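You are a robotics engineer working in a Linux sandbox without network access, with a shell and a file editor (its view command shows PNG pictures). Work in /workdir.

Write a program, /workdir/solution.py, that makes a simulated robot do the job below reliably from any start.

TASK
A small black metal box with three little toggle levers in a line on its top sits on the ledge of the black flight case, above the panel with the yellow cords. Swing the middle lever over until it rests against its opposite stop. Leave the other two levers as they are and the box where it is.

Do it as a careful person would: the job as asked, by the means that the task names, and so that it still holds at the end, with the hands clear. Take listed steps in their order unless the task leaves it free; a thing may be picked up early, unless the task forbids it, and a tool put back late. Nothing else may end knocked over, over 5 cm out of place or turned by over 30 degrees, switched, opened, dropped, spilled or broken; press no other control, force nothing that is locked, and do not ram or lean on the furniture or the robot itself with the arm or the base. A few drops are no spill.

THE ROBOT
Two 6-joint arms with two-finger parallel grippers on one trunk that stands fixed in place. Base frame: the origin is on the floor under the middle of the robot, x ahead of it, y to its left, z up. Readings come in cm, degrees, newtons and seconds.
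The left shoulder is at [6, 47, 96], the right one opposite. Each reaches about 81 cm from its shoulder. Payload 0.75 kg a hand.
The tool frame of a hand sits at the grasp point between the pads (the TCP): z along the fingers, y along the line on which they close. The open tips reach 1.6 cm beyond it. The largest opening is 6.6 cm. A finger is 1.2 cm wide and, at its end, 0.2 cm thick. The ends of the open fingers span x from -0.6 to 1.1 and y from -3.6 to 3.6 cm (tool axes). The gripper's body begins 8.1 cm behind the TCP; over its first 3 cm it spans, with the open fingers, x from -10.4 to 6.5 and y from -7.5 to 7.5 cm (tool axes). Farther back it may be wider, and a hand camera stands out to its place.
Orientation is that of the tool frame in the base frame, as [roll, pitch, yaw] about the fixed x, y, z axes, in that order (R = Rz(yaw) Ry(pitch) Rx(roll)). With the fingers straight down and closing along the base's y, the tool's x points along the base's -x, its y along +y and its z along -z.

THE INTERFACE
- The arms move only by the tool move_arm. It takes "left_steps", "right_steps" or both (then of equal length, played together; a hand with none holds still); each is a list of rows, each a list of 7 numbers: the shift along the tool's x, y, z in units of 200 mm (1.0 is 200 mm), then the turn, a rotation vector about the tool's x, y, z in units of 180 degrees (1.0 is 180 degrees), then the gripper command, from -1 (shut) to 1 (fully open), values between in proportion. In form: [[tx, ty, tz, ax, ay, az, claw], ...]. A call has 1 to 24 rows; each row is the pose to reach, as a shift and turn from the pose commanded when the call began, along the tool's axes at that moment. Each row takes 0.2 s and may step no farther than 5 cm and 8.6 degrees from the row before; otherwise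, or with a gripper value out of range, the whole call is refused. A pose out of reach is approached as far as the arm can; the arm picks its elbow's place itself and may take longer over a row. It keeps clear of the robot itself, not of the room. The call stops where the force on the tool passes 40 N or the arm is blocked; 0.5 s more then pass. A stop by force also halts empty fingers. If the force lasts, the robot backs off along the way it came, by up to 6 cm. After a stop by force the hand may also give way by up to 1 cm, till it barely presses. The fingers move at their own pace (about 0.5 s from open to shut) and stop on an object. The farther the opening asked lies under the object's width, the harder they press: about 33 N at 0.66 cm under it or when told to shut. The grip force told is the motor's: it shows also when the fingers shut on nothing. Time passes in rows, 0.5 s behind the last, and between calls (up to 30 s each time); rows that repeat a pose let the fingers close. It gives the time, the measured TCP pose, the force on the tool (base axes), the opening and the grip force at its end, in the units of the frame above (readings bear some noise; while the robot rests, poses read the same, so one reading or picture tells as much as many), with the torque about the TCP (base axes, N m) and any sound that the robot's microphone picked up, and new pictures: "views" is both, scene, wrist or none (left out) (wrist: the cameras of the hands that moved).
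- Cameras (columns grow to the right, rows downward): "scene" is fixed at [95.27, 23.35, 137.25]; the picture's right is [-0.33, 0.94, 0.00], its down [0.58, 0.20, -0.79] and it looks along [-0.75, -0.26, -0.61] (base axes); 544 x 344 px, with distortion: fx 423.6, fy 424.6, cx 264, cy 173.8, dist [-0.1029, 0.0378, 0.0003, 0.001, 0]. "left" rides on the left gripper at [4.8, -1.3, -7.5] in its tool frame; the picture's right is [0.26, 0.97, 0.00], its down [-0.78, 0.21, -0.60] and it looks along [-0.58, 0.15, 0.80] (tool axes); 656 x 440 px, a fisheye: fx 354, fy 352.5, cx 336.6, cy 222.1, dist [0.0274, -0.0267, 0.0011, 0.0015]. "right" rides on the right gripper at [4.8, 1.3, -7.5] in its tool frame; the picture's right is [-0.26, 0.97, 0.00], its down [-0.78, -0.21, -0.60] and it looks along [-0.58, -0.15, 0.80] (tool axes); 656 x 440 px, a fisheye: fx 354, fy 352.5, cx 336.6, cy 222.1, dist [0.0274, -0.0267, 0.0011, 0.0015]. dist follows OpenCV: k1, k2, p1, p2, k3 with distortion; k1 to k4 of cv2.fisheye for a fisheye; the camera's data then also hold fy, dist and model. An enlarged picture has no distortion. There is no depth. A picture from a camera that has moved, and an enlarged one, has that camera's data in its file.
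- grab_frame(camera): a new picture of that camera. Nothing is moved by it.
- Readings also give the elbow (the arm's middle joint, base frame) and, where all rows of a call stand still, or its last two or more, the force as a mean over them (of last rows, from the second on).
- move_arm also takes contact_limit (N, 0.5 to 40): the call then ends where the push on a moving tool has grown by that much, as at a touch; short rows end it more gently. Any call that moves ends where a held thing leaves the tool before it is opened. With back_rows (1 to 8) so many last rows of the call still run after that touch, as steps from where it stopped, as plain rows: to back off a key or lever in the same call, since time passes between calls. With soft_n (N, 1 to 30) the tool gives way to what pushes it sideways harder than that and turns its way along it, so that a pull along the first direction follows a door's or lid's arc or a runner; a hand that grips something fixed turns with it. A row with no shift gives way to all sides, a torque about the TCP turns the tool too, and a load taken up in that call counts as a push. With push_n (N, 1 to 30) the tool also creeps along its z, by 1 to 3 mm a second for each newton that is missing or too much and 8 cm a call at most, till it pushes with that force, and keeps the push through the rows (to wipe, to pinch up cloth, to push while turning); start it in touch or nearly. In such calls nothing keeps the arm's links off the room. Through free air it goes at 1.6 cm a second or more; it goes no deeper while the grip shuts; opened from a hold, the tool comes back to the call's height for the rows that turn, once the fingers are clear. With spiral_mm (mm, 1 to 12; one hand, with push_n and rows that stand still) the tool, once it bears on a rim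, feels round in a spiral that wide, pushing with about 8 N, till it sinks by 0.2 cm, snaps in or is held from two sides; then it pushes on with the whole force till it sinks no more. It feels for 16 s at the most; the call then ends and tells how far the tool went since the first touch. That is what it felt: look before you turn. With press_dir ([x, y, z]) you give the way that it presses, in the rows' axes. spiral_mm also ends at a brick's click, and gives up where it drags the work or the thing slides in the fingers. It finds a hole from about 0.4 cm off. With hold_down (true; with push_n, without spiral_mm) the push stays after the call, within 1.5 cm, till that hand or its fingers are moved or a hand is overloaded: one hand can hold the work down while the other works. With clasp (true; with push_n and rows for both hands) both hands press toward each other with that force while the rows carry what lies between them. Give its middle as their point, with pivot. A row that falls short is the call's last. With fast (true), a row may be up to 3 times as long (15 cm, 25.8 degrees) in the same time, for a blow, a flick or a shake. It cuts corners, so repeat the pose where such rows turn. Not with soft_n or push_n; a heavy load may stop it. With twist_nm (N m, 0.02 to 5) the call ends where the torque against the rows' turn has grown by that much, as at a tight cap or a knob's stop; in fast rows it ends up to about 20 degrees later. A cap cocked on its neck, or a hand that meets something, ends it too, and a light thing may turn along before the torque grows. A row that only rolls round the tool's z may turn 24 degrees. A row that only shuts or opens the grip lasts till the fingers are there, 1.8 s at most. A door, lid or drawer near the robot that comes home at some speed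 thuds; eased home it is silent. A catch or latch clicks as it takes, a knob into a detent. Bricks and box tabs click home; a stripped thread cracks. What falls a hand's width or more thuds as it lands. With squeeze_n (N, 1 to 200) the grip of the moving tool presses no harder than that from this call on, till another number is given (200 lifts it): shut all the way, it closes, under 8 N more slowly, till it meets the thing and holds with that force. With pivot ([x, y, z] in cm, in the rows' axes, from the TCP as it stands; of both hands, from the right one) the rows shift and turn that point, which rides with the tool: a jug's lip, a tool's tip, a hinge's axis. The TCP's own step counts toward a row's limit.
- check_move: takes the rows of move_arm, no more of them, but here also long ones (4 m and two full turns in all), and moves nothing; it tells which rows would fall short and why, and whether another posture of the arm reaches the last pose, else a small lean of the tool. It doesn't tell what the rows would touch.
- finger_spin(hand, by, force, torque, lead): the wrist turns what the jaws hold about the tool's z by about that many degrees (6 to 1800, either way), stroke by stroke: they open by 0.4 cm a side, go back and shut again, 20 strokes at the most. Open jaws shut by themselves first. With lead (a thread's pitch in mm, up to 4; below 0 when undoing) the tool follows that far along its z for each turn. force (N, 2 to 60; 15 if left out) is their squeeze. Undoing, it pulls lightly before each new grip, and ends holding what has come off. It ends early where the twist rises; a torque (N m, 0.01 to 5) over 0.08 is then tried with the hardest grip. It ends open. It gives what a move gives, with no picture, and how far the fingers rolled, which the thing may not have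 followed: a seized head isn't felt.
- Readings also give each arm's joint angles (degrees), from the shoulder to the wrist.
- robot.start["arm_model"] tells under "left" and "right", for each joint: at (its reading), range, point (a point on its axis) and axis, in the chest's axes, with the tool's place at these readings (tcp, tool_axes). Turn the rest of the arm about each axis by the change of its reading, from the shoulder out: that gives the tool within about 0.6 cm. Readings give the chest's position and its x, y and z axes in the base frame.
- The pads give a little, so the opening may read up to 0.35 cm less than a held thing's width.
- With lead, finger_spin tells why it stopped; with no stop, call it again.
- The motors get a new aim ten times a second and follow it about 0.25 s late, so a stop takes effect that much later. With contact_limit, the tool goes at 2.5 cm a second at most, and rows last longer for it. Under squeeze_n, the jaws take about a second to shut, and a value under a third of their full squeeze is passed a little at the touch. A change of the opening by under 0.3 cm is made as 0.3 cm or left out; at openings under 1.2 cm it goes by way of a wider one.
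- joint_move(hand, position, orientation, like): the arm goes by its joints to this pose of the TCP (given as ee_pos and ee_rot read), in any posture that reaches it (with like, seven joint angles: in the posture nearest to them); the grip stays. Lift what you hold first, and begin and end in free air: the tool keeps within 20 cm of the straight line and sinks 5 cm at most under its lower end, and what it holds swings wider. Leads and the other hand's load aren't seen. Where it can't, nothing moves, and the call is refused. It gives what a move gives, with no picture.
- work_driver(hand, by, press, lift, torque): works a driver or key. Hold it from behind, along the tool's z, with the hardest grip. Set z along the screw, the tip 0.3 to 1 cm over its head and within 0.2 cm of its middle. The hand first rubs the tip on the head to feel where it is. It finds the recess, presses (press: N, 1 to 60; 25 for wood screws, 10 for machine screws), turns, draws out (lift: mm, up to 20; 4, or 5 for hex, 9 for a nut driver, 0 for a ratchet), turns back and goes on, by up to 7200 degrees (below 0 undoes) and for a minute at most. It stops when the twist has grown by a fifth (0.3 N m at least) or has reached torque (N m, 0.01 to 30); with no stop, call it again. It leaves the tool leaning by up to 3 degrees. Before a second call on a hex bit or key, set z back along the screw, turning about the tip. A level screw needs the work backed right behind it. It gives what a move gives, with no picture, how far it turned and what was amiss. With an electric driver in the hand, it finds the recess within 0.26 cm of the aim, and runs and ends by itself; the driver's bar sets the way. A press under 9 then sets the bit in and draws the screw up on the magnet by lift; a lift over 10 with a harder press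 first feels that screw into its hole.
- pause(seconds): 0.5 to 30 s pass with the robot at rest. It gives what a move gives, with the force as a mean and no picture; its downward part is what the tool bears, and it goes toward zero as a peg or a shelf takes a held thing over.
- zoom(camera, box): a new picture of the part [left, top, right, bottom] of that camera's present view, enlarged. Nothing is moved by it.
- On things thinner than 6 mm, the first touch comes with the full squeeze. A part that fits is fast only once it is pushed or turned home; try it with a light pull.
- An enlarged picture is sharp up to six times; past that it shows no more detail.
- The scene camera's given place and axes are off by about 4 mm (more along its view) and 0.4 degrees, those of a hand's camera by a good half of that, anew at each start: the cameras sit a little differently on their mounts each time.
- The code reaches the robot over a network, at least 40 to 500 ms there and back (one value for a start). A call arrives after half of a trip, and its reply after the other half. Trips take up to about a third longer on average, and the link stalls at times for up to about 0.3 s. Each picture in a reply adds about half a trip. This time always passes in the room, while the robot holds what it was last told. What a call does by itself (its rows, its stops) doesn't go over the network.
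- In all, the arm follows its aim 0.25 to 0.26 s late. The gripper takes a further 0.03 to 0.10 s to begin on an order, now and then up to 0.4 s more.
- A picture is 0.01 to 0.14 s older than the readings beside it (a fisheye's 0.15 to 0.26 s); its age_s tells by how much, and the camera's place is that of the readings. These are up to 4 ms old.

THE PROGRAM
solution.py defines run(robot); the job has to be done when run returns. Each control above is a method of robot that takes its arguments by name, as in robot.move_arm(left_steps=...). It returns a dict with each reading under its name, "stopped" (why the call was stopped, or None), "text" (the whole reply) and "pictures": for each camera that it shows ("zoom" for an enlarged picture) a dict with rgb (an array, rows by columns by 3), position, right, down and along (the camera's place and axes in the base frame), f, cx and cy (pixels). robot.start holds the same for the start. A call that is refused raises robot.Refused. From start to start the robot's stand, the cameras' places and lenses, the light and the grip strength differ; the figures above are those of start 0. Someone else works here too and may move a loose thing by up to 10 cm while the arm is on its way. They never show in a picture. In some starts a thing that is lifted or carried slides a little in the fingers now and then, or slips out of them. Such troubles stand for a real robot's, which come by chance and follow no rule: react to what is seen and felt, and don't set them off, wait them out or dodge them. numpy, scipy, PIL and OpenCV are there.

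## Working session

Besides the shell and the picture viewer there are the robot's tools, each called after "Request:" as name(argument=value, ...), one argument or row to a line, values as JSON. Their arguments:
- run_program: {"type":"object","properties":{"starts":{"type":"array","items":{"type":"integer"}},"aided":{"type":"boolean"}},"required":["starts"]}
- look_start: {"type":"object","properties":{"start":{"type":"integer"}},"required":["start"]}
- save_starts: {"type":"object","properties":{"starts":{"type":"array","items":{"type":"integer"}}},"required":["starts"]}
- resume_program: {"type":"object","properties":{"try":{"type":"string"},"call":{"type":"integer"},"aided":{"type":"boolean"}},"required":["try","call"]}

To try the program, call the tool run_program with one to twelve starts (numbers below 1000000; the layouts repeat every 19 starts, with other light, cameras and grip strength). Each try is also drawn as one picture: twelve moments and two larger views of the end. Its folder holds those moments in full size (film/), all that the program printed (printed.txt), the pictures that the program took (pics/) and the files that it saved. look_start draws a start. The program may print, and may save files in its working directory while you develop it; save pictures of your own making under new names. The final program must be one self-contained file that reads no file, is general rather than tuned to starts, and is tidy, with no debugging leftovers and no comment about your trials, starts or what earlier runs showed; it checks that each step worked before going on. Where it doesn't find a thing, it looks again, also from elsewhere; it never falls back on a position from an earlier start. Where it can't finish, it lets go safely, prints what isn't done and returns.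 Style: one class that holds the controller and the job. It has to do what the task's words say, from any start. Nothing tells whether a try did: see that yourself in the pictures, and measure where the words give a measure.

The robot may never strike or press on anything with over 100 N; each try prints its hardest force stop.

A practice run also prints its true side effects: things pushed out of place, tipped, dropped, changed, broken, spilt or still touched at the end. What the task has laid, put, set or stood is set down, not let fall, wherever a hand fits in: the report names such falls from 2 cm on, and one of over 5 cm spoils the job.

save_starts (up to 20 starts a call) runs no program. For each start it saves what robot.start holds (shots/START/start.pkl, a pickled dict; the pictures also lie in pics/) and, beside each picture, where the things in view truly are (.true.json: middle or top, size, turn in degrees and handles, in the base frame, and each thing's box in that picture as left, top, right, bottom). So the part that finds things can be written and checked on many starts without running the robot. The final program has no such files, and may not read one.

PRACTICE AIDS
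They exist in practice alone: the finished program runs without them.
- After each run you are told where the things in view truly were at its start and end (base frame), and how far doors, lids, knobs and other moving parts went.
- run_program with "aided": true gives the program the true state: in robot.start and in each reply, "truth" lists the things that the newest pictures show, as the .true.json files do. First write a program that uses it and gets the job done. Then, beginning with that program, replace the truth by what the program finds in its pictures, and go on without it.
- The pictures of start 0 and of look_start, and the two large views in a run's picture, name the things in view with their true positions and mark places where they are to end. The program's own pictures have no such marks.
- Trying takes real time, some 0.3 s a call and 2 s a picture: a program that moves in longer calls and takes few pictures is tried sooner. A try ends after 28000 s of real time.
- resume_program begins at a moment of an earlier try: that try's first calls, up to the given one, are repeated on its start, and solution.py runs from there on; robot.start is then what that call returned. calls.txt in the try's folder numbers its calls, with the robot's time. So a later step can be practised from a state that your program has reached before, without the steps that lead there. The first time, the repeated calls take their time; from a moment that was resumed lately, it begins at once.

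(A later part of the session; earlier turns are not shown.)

View /workdir/pics/all_scene.png

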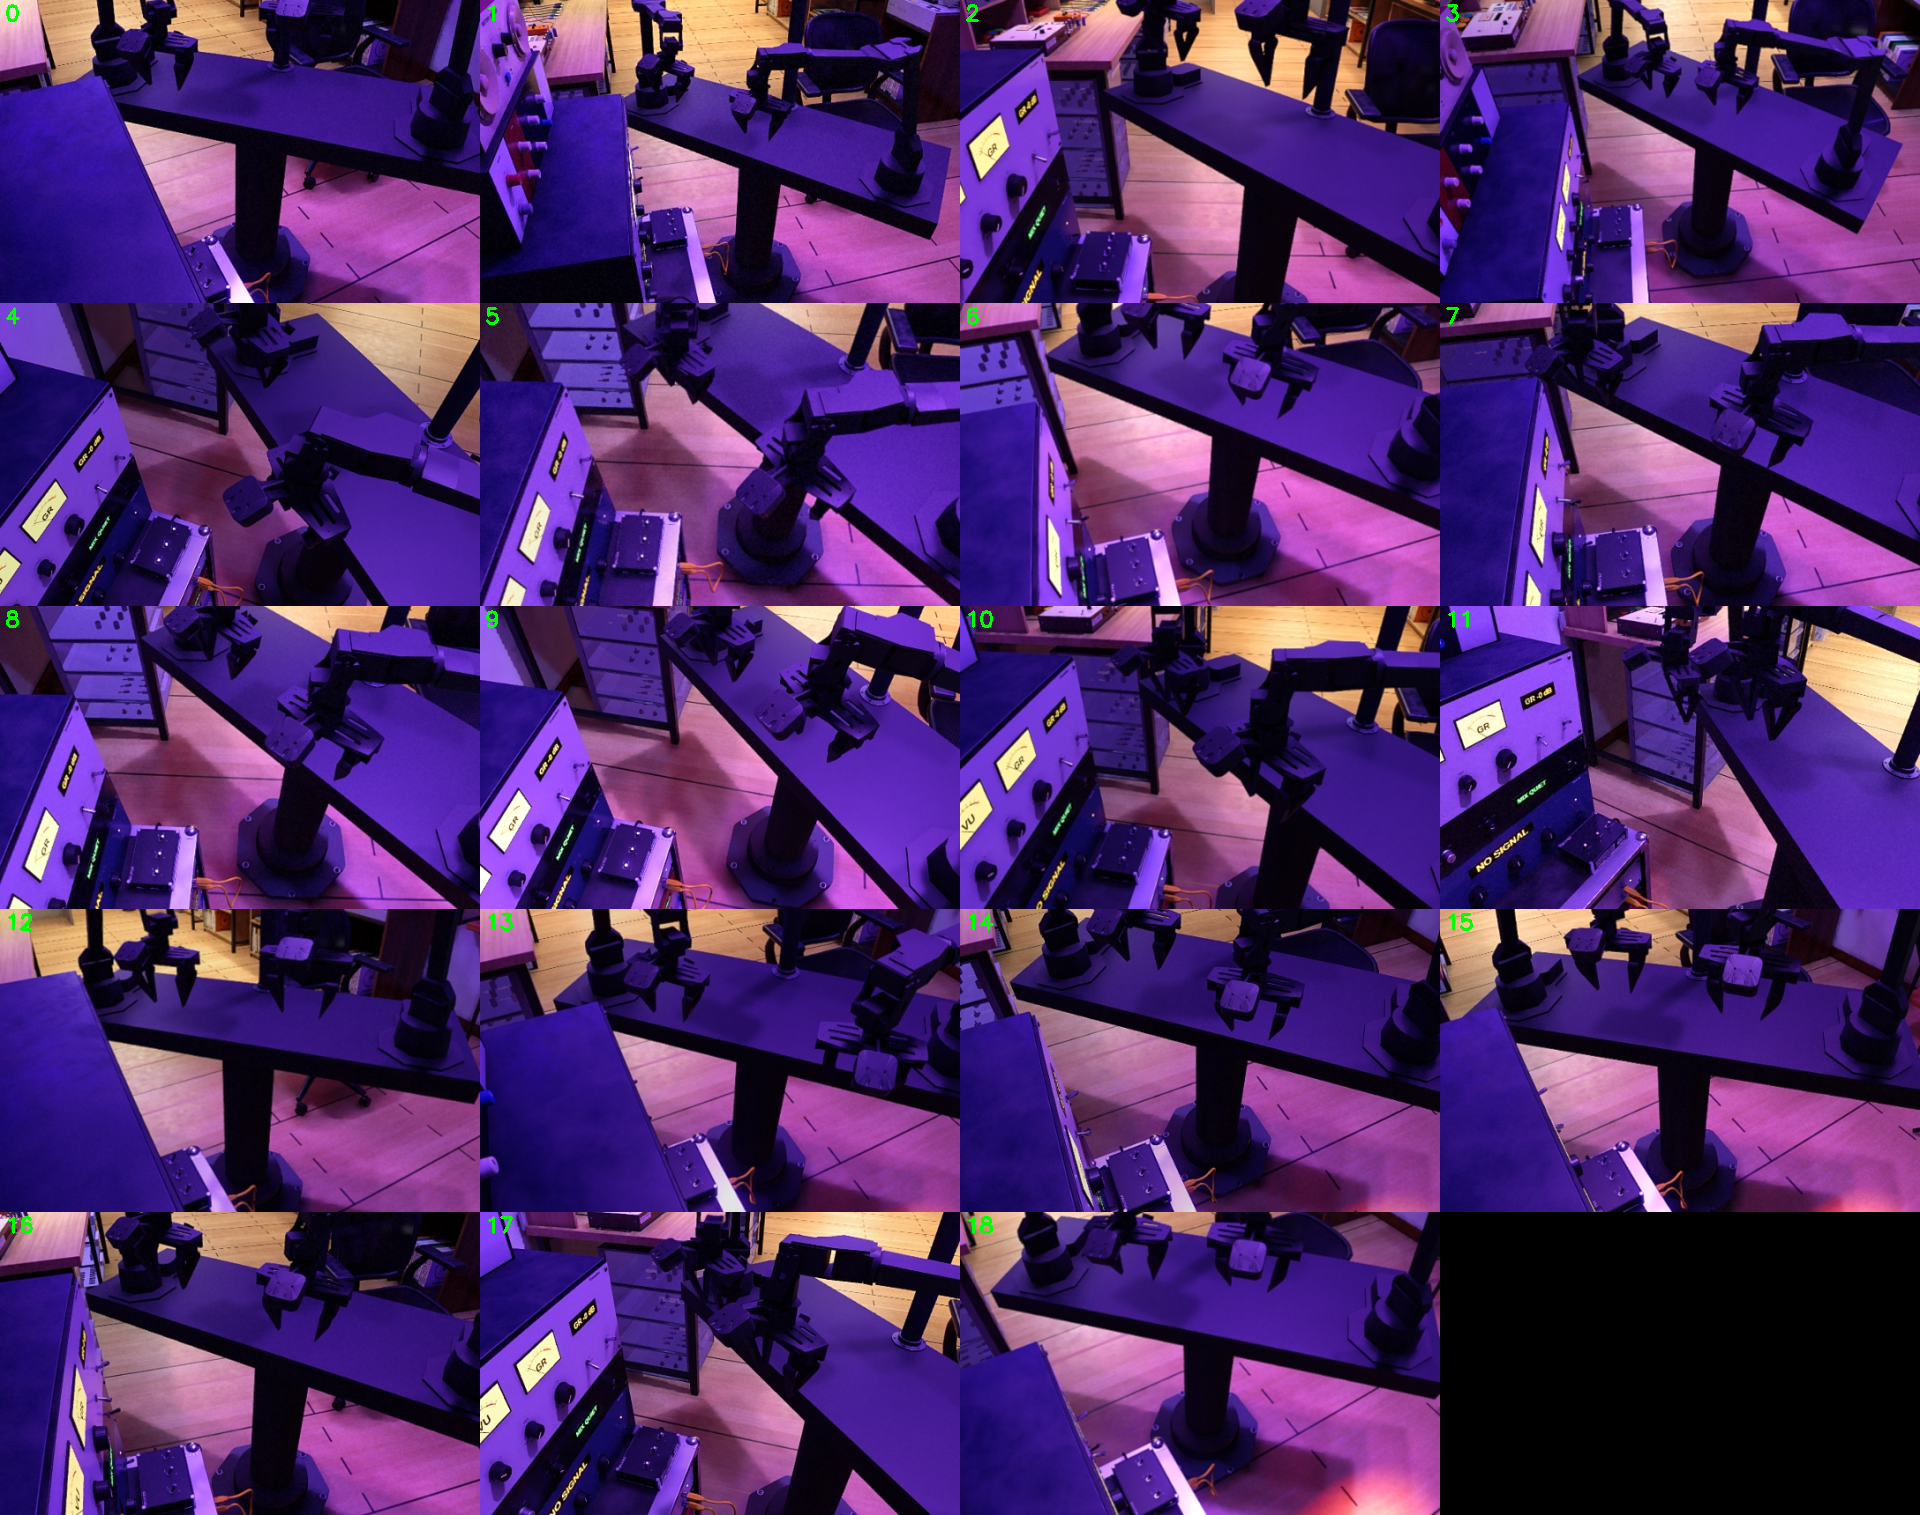

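View /workdir/pics/all_left.png

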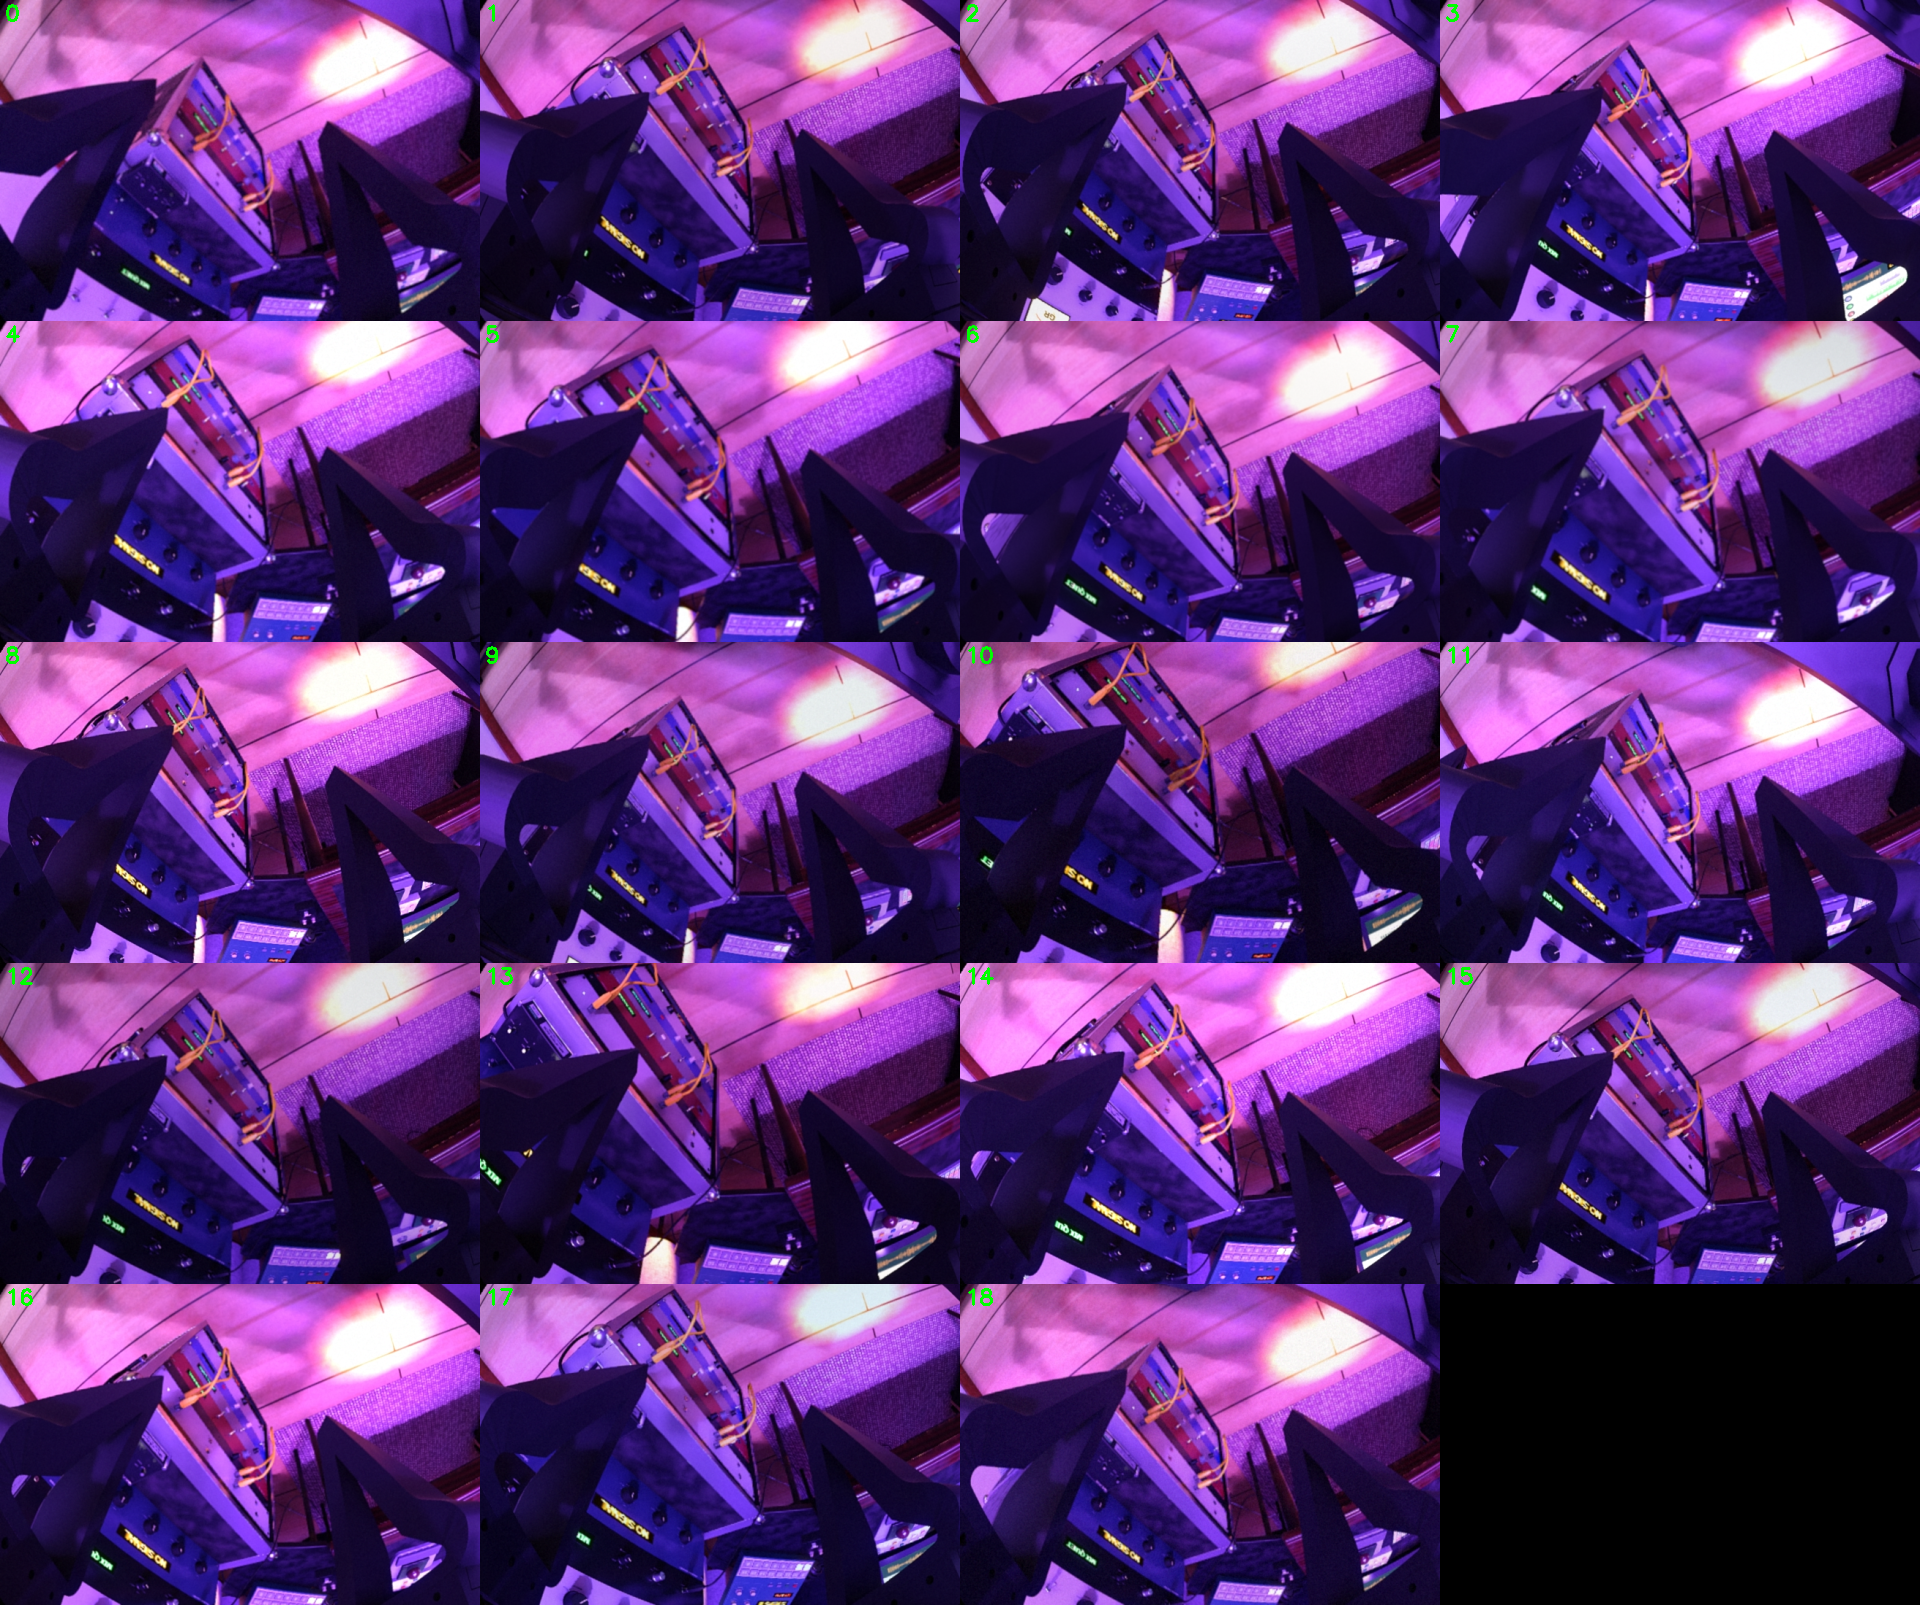

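```bash
mkdir -p /workdir/dev; cd /workdir; cat > dev/base.py <<'E'
import numpy as np, cv2, pickle, json
from scipy.spatial.transform import Rotation as Rot
def rot(rpy): return Rot.from_euler('xyz',rpy,degrees=True).as_matrix()
class X:
    def __init__(s,robot,hand='left'):
        s.r=robot; s.h=hand; s.last=robot.start; s.grip=1.0; s.k=0
        s.cp,s.cR=s.pose()
    def pose(s): return np.array(s.last[s.h+'_ee_pos']),rot(s.last[s.h+'_ee_rot'])
    def go(s,p,R,grip=None,step=3.0,views='none',hold=1,**kw):
        if grip is not None: s.grip=grip
        d=s.cR.T@(p-s.cp); w=Rot.from_matrix(s.cR.T@R).as_rotvec(degrees=True)
        n=int(max(1,np.ceil(np.linalg.norm(d)/step),np.ceil(np.linalg.norm(w)/7)))
        rows=[[*(d*i/n/20),*(w*i/n/180),s.grip] for i in list(range(1,n+1))+[n]*hold]
        rows=[[float(v) for v in r] for r in rows]
        s.last=s.r.move_arm(**{s.h+'_steps':rows},views=views,**kw)
        s.cp,s.cR=np.array(p,float),R
        q,Q=s.pose()
        print('go',np.round(p,2),'err',np.round(q-p,2),np.round(Rot.from_matrix(Q@R.T).as_rotvec(degrees=True),1),'F',s.last[s.h+'_ft_force'],s.last['stopped'],s.last[s.h+'_joint angles'],s.last[s.h+'_width'])
        return s.last
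    def save(s,rep,name):
        pickle.dump(rep,open(f'{s.k:02d}_{name}.pkl','wb')); s.k+=1
    def truth(s,name,rep=None):
        for t in (rep or s.last).get('truth',[]):
            if t['name']==name: return t
u=np.array([1,1,0])/2**.5; n=np.array([1,-1,0])/2**.5; z=np.array([0,0,1.])
def tool(tilt,roll=0):
    t=np.radians(tilt)
    tz=n*np.sin(t)-z*np.cos(t); ty=u; tx=np.cross(ty,tz)
    return np.c_[tx,ty,tz]@Rot.from_euler('z',roll,degrees=True).as_matrix()
E
cat dev/base.py > solution.py; cat >> solution.py <<'E'
def run(robot):
    x=X(robot)
    print(type(robot.start.get('truth')), robot.start.keys())
    P=np.array([58.6,3.9,78.6])
    x.save(x.go(P-n*16+z*18,tool(0),grip=-1,views='both'),'a')
    print(x.last['text'])
    x.save(x.go(P-n*12+z*10,tool(20),views='both'),'b')
    x.save(x.go(P-n*7+z*7,tool(35),views='both'),'c')
    x.save(x.go(P-n*4.5+z*5,tool(40),views='both'),'d')
    x.save(robot.zoom(camera='left',box=[200,40,460,214]),'dz')
    x.save(x.go(P-n*4.5+z*5,tool(40),grip=0,views='wrist',hold=3),'d2')
    x.save(x.go(P-n*8+z*9,tool(40),grip=-1,views='none'),'e')
    x.save(x.go(P-n*8+z*9,tool(35,90),views='both'),'f')
    x.save(x.go(P-n*4+z*5,tool(35,90),views='both'),'g')
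    x.save(robot.zoom(camera='left',box=[200,40,460,214]),'gz')
    x.save(x.go(P-n*8+z*9,tool(35,90),views='none'),'h')
    x.save(x.go(P-n*8+z*9,tool(35,0),views='none'),'h')
    x.save(x.go(P-n*8+z*9,tool(35,-90),views='both'),'i')
    x.save(x.go(P-n*4+z*5,tool(35,-90),views='both'),'j')
    x.save(robot.zoom(camera='left',box=[200,40,460,214]),'jz')
    x.go(P-n*14+z*15,tool(35,-90))
E
```

```text
(no output)
```

Request:
run_program(
  starts=[6],
  aided=true,
)

```text
start 6: the program ran to its end; ended at 32 s after 16 calls; force stops 0; side effects: none; picture: runs/003_start6/film.png
truly, at the start (base frame, cm): splitter box lift b switch middle [58.3, 4.3, 79.9], turned to -0.0 degrees (shut 0.0, open 44.0); valve compressor power switch middle [60.6, -3.3, 102.8], turned to 44.0 degrees (shut 0.0, open 44.0); headphone amp power switch middle [61.0, -3.0, 93.7], turned to 44.0 degrees (shut 0.0, open 44.0); valve compressor bypass switch middle [65.2, 1.3, 101.8], turned to -0.0 degrees (shut 0.0, open 44.0); splitter box lift c switch middle [55.6, 1.6, 79.9], turned to -0.0 degrees (shut 0.0, open 44.0); splitter box lift a switch middle [61.0, 7.0, 79.8], turned to -0.0 degrees (shut 0.0, open 44.0); valve compressor make up knob middle [70.8, 6.3, 102.3], turned to -0.0 degrees (shut 0.0, open 270.0); splitter box middle [59.1, 3.2, 76.8], turned -135.0 degrees; equaliser power switch middle [61.0, -3.0, 80.5], turned to 44.0 degrees (shut 0.0, open 44.0); yellow patch cord plug middle [54.1, 9.5, 67.5], turned -135.0 degrees; valve compressor attack knob middle [76.1, 11.6, 102.3], turned to -0.0 degrees (shut 0.0, open 270.0)
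truly, at the end (base frame, cm): splitter box lift b switch middle [58.3, 4.3, 79.9], turned to -0.0 degrees (shut 0.0, open 44.0); splitter box lift c switch middle [55.6, 1.6, 79.9], turned to -0.0 degrees (shut 0.0, open 44.0); splitter box lift a switch middle [61.0, 7.0, 79.8], turned to -0.0 degrees (shut 0.0, open 44.0); headphone amp power switch middle [61.0, -3.0, 93.7], turned to 44.0 degrees (shut 0.0, open 44.0); splitter box middle [59.1, 3.2, 76.8], turned -135.0 degrees; valve compressor bypass switch middle [65.2, 1.3, 101.8], turned to -0.0 degrees (shut 0.0, open 44.0); valve compressor power switch middle [60.6, -3.3, 102.8], turned to 44.0 degrees (shut 0.0, open 44.0); equaliser power switch middle [61.0, -3.0, 80.5], turned to 44.0 degrees (shut 0.0, open 44.0); equaliser treble knob middle [68.0, 3.5, 80.8], turned to 135.0 degrees (shut 0.0, open 270.0); valve compressor make up knob middle [70.8, 6.3, 102.3], turned to -0.0 degrees (shut 0.0, open 270.0); yellow patch cord plug middle [54.1, 9.5, 67.5], turned -135.0 degrees; headphone amp source knob middle [75.4, 10.9, 92.6], turned to -0.0 degrees (shut 0.0, open 120.0); equaliser high mid knob middle [74.0, 9.5, 80.8], turned to 135.0 degrees (shut 0.0, open 270.0); valve compressor attack knob middle [76.1, 11.6, 102.3], turned to -0.0 degrees (shut 0.0, open 270.0); yellow patch cord plug middle [54.1, 9.5, 63.8], turned -135.0 degrees; splitter cord middle [53.0, -4.3, 68.8]
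truly, parts that move: splitter box lift b switch turns from 0 (shut) to 44 (open) degrees: -0 at the start, -0 to -0 on the way, -0 at the end; valve compressor power switch turns from 0 (shut) to 44 (open) degrees: 44 at the start, 44 to 44 on the way, 44 at the end; headphone amp power switch turns from 0 (shut) to 44 (open) degrees: 44 at the start, 44 to 44 on the way, 44 at the end; valve compressor bypass switch turns from 0 (shut) to 44 (open) degrees: -0 at the start, -0 to -0 on the way, -0 at the end; splitter box lift c switch turns from 0 (shut) to 44 (open) degrees: -0 at the start, -0 to -0 on the way, -0 at the end; splitter box lift a switch turns from 0 (shut) to 44 (open) degrees: -0 at the start, -0 to -0 on the way, -0 at the end; valve compressor make up knob turns from 0 (shut) to 270 (open) degrees: -0 at the start, -0 to -0 on the way, -0 at the end; equaliser power switch turns from 0 (shut) to 44 (open) degrees: 44 at the start, 44 to 44 on the way, 44 at the end
del'])
go [47.29 15.21 96.6 ] err [-0.23 -0.18  0.28] [-0.2 -0.1 -0.2] F [-21.6, 15.5, -6.4] None [37.9, 34.7, 0.0, 56.1, 0.2, 89.1, -7.4] 0.0
clock: 2.3
left_ee_pos: [47.06, 15.03, 96.88]
left_ee_rot: [-179.9, 0.2, 134.8]
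left_ft_force: [-21.6, 15.5, -6.4]
left_moment: [-0.25, -0.22, 0.04]
left_width: 0.0
left_finger_force: 20.3
left_joint angles: [37.9, 34.7, 0.0, 56.1, 0.2, 89.1, -7.4]
left_elbow: [23.4, 33.51, 117.29]
right_ee_pos: [28.49, -5.41, 108.89]
right_ee_rot: [-179.3, -0.4, -179.8]
right_ft_force: [-7.8, -15.3, -11.7]
right_moment: [0.31, -0.05, 0.02]
right_width: 6.6
right_finger_force: 0.0
right_joint angles: [61.6, 26.9, 0.0, 46.0, 0.0, 107.9, 61.4]
right_elbow: [15.0, -30.41, 120.08]
left joints allow a turn about the tool's z of: [160.0, -180.0]
chest position: [-0.01, -0.01, 96.01]
chest axes: [[1.0, 0.0, 0.0], [0.0, 1.0, 0.0], [0.0, 0.0, 1.0]]
go [50.11 12.39 88.6 ] err [-0.1  -0.17 -0.89] [0.7 1.3 0.1] F [15.1, -11.7, -0.1] None [37.3, 34.3, 0.0, 76.8, 3.6, 50.6, -9.5] 0.0
go [53.65  8.85 85.6 ] err [ 0.23 -0.25  0.91] [-0.3 -0.4  0.1] F [4.6, -2.9, 6.4] None [37.3, 37.6, 0.0, 78.9, 9.2, 28.6, -14.4] 0.0
go [55.42  7.08 83.6 ] err [-0.15  0.1   0.14] [0.  0.7 0. ] F [-16.0, 12.3, 4.5] None [37.3, 42.6, 0.0, 77.1, 14.2, 21.7, -18.9] 0.0
go [55.42  7.08 83.6 ] err [-0.19  0.09  0.12] [ 0.2  0.9 -0. ] F [-5.5, 2.6, 0.0] None [37.3, 42.7, 0.0, 76.9, 14.2, 22.1, -18.9] 3.29
go [52.94  9.56 87.6 ] err [-0.29 -0.12 -1.81] [ 1.1  1.6 -0.3] F [17.3, -13.9, -5.2] None [37.1, 35.0, 0.0, 86.4, 14.5, 21.4, -19.8] 0.0
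go [52.94  9.56 87.6 ] err [-0.15  0.22 -0.8 ] [0.4 0.9 0.3] F [-4.2, 4.8, -2.1] None [36.9, 34.9, 0.0, 82.5, 9.7, 29.0, -104.7] 0.0
go [55.77  6.73 83.6 ] err [-0.04  0.12  0.24] [-0.1 -0.   0.1] F [-17.6, 14.5, 1.4] None [37.6, 44.9, 0.0, 70.5, 8.5, 30.0, -103.3] 0.0
go [52.94  9.56 87.6 ] err [-0.21 -0.07 -1.82] [ 1.   1.4 -0.1] F [18.0, -14.8, -5.7] None [37.2, 36.4, 0.0, 81.7, 9.4, 29.2, -104.7] 0.0
go [52.94  9.56 87.6 ] err [-0.26  0.07 -1.81] [ 1.   1.6 -0.1] F [11.0, -7.5, -6.0] None [37.1, 36.2, 0.0, 81.9, 9.5, 29.5, -14.8] 0.0
go [52.94  9.56 87.6 ] err [-0.19  0.01 -1.63] [ 0.9  1.3 -0.3] F [14.8, -11.7, -3.6] None [37.1, 36.1, 0.0, 81.9, 9.8, 29.2, 74.7] 0.0
go [55.77  6.73 83.6 ] err [-0.04  0.16  0.18] [-0.3  0.1  0.1] F [-18.7, 15.8, 1.7] None [37.5, 44.9, 0.0, 70.5, 9.0, 30.1, 76.2] 0.0
go [48.7 13.8 93.6] err [-0.01 -0.27 -1.24] [ 0.5  1.1 -0.1] F [14.6, -12.3, -3.6] None [36.1, 20.8, 0.0, 95.0, 10.5, 31.1, 73.6] 0.0
```

```bash
cd /workdir; ls runs/003_start6 runs/003_start6/pics; cat runs/003_start6/calls.txt | cut -c1-200
```

```text
runs/003_start6:
00_a.pkl
01_b.pkl
02_c.pkl
03_d.pkl
04_dz.pkl
05_d2.pkl
06_e.pkl
07_f.pkl
08_g.pkl
09_gz.pkl
10_h.pkl
11_h.pkl
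12_i.pkl
13_j.pkl
14_jz.pkl
calls.txt
film
film.png
pics
printed.txt
solution.py

runs/003_start6/pics:
000_left.json
000_left.png
000_right.json
000_right.png
000_scene.json
000_scene.png
001_left.json
001_left.png
001_scene.json
001_scene.png
002_left.json
002_left.png
002_scene.json
002_scene.png
003_left.json
003_left.png
003_scene.json
003_scene.png
004_left.json
004_left.png
004_scene.json
004_scene.png
005_zoom.json
005_zoom.png
006_left.json
006_left.png
008_left.json
008_left.png
008_scene.json
008_scene.png
009_left.json
009_left.png
009_scene.json
009_scene.png
010_zoom.json
010_zoom.png
014_left.json
014_left.png
014_scene.json
014_scene.png
015_left.json
015_left.png
015_scene.json
015_scene.png
016_zoom.json
016_zoom.png
1 2.3 s move_arm
2 4.2 s move_arm
3 6.1 s move_arm
4 7.8 s move_arm
5 8.3 s zoom
6 11.1 s move_arm
7 12.7 s move_arm
8 16.3 s move_arm
9 18.0 s move_arm
10 18.6 s zoom
11 20.1 s move_arm
12 23.9 s move_arm
13 27.6 s move_arm
14 29.4 s move_arm
15 30.0 s zoom
16 32.1 s move_arm
```

View /workdir/runs/003_start6/film.png

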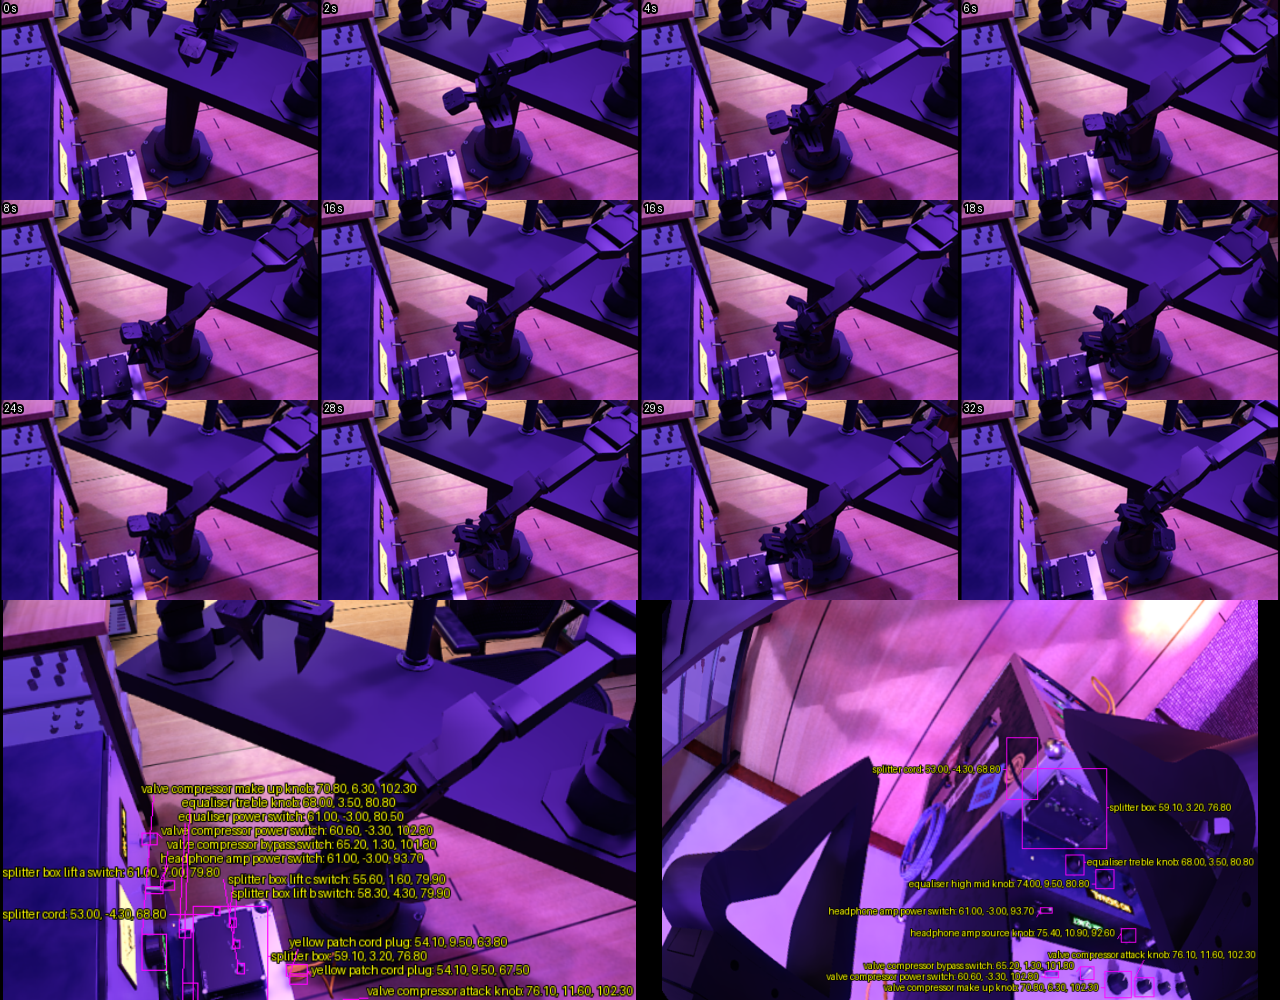

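```bash
cd /workdir; cat > dev/mont.py <<'E'
import sys,cv2,numpy as np
def mont(files,out,cols=3,w=656,gamma=1.0):
    ims=[]
    for f in files:
        im=cv2.imread(f) if isinstance(f,str) else f
        im=cv2.resize(im,(w,int(w*im.shape[0]/im.shape[1])),interpolation=cv2.INTER_AREA if w<im.shape[1] else cv2.INTER_CUBIC)
        im=(255*(im/255.)**gamma).astype(np.uint8)
        if isinstance(f,str): cv2.putText(im,f[-22:],(5,15),0,0.5,(0,255,0),1)
        ims.append(im)
    h=max(i.shape[0] for i in ims)
    ims=[np.pad(i,((0,h-i.shape[0]),(0,0),(0,0))) for i in ims]
    while len(ims)%cols: ims.append(ims[0]*0)
    cv2.imwrite(out,np.vstack([np.hstack(ims[i:i+cols]) for i in range(0,len(ims),cols)]))
if __name__=='__main__':
    mont(sys.argv[5:],sys.argv[1],int(sys.argv[2]),int(sys.argv[3]),float(sys.argv[4]))
E
d=runs/003_start6/pics; python3 dev/mont.py pics/m.png 3 656 0.7 $d/00{1,2,3,4,6,8,9}_left.png $d/01{4,5}_left.png; python3 dev/mont.py pics/m2.png 2 900 0.7 $d/*zoom.png; cat $d/005_zoom.json; python3 -c "import cv2;print(cv2.imread('$d/005_zoom.png').shape)"
```

```text
{"position": [48.45, 12.32, 86.47], "right": [0.5442, 0.8214, -0.1708], "down": [0.3053, -0.0043, 0.9522], "along": [0.7814, -0.5703, -0.2531], "f": 776.9, "cx": 346.2, "cy": 568.6, "age_s": 0.174}(656, 656, 3)
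```

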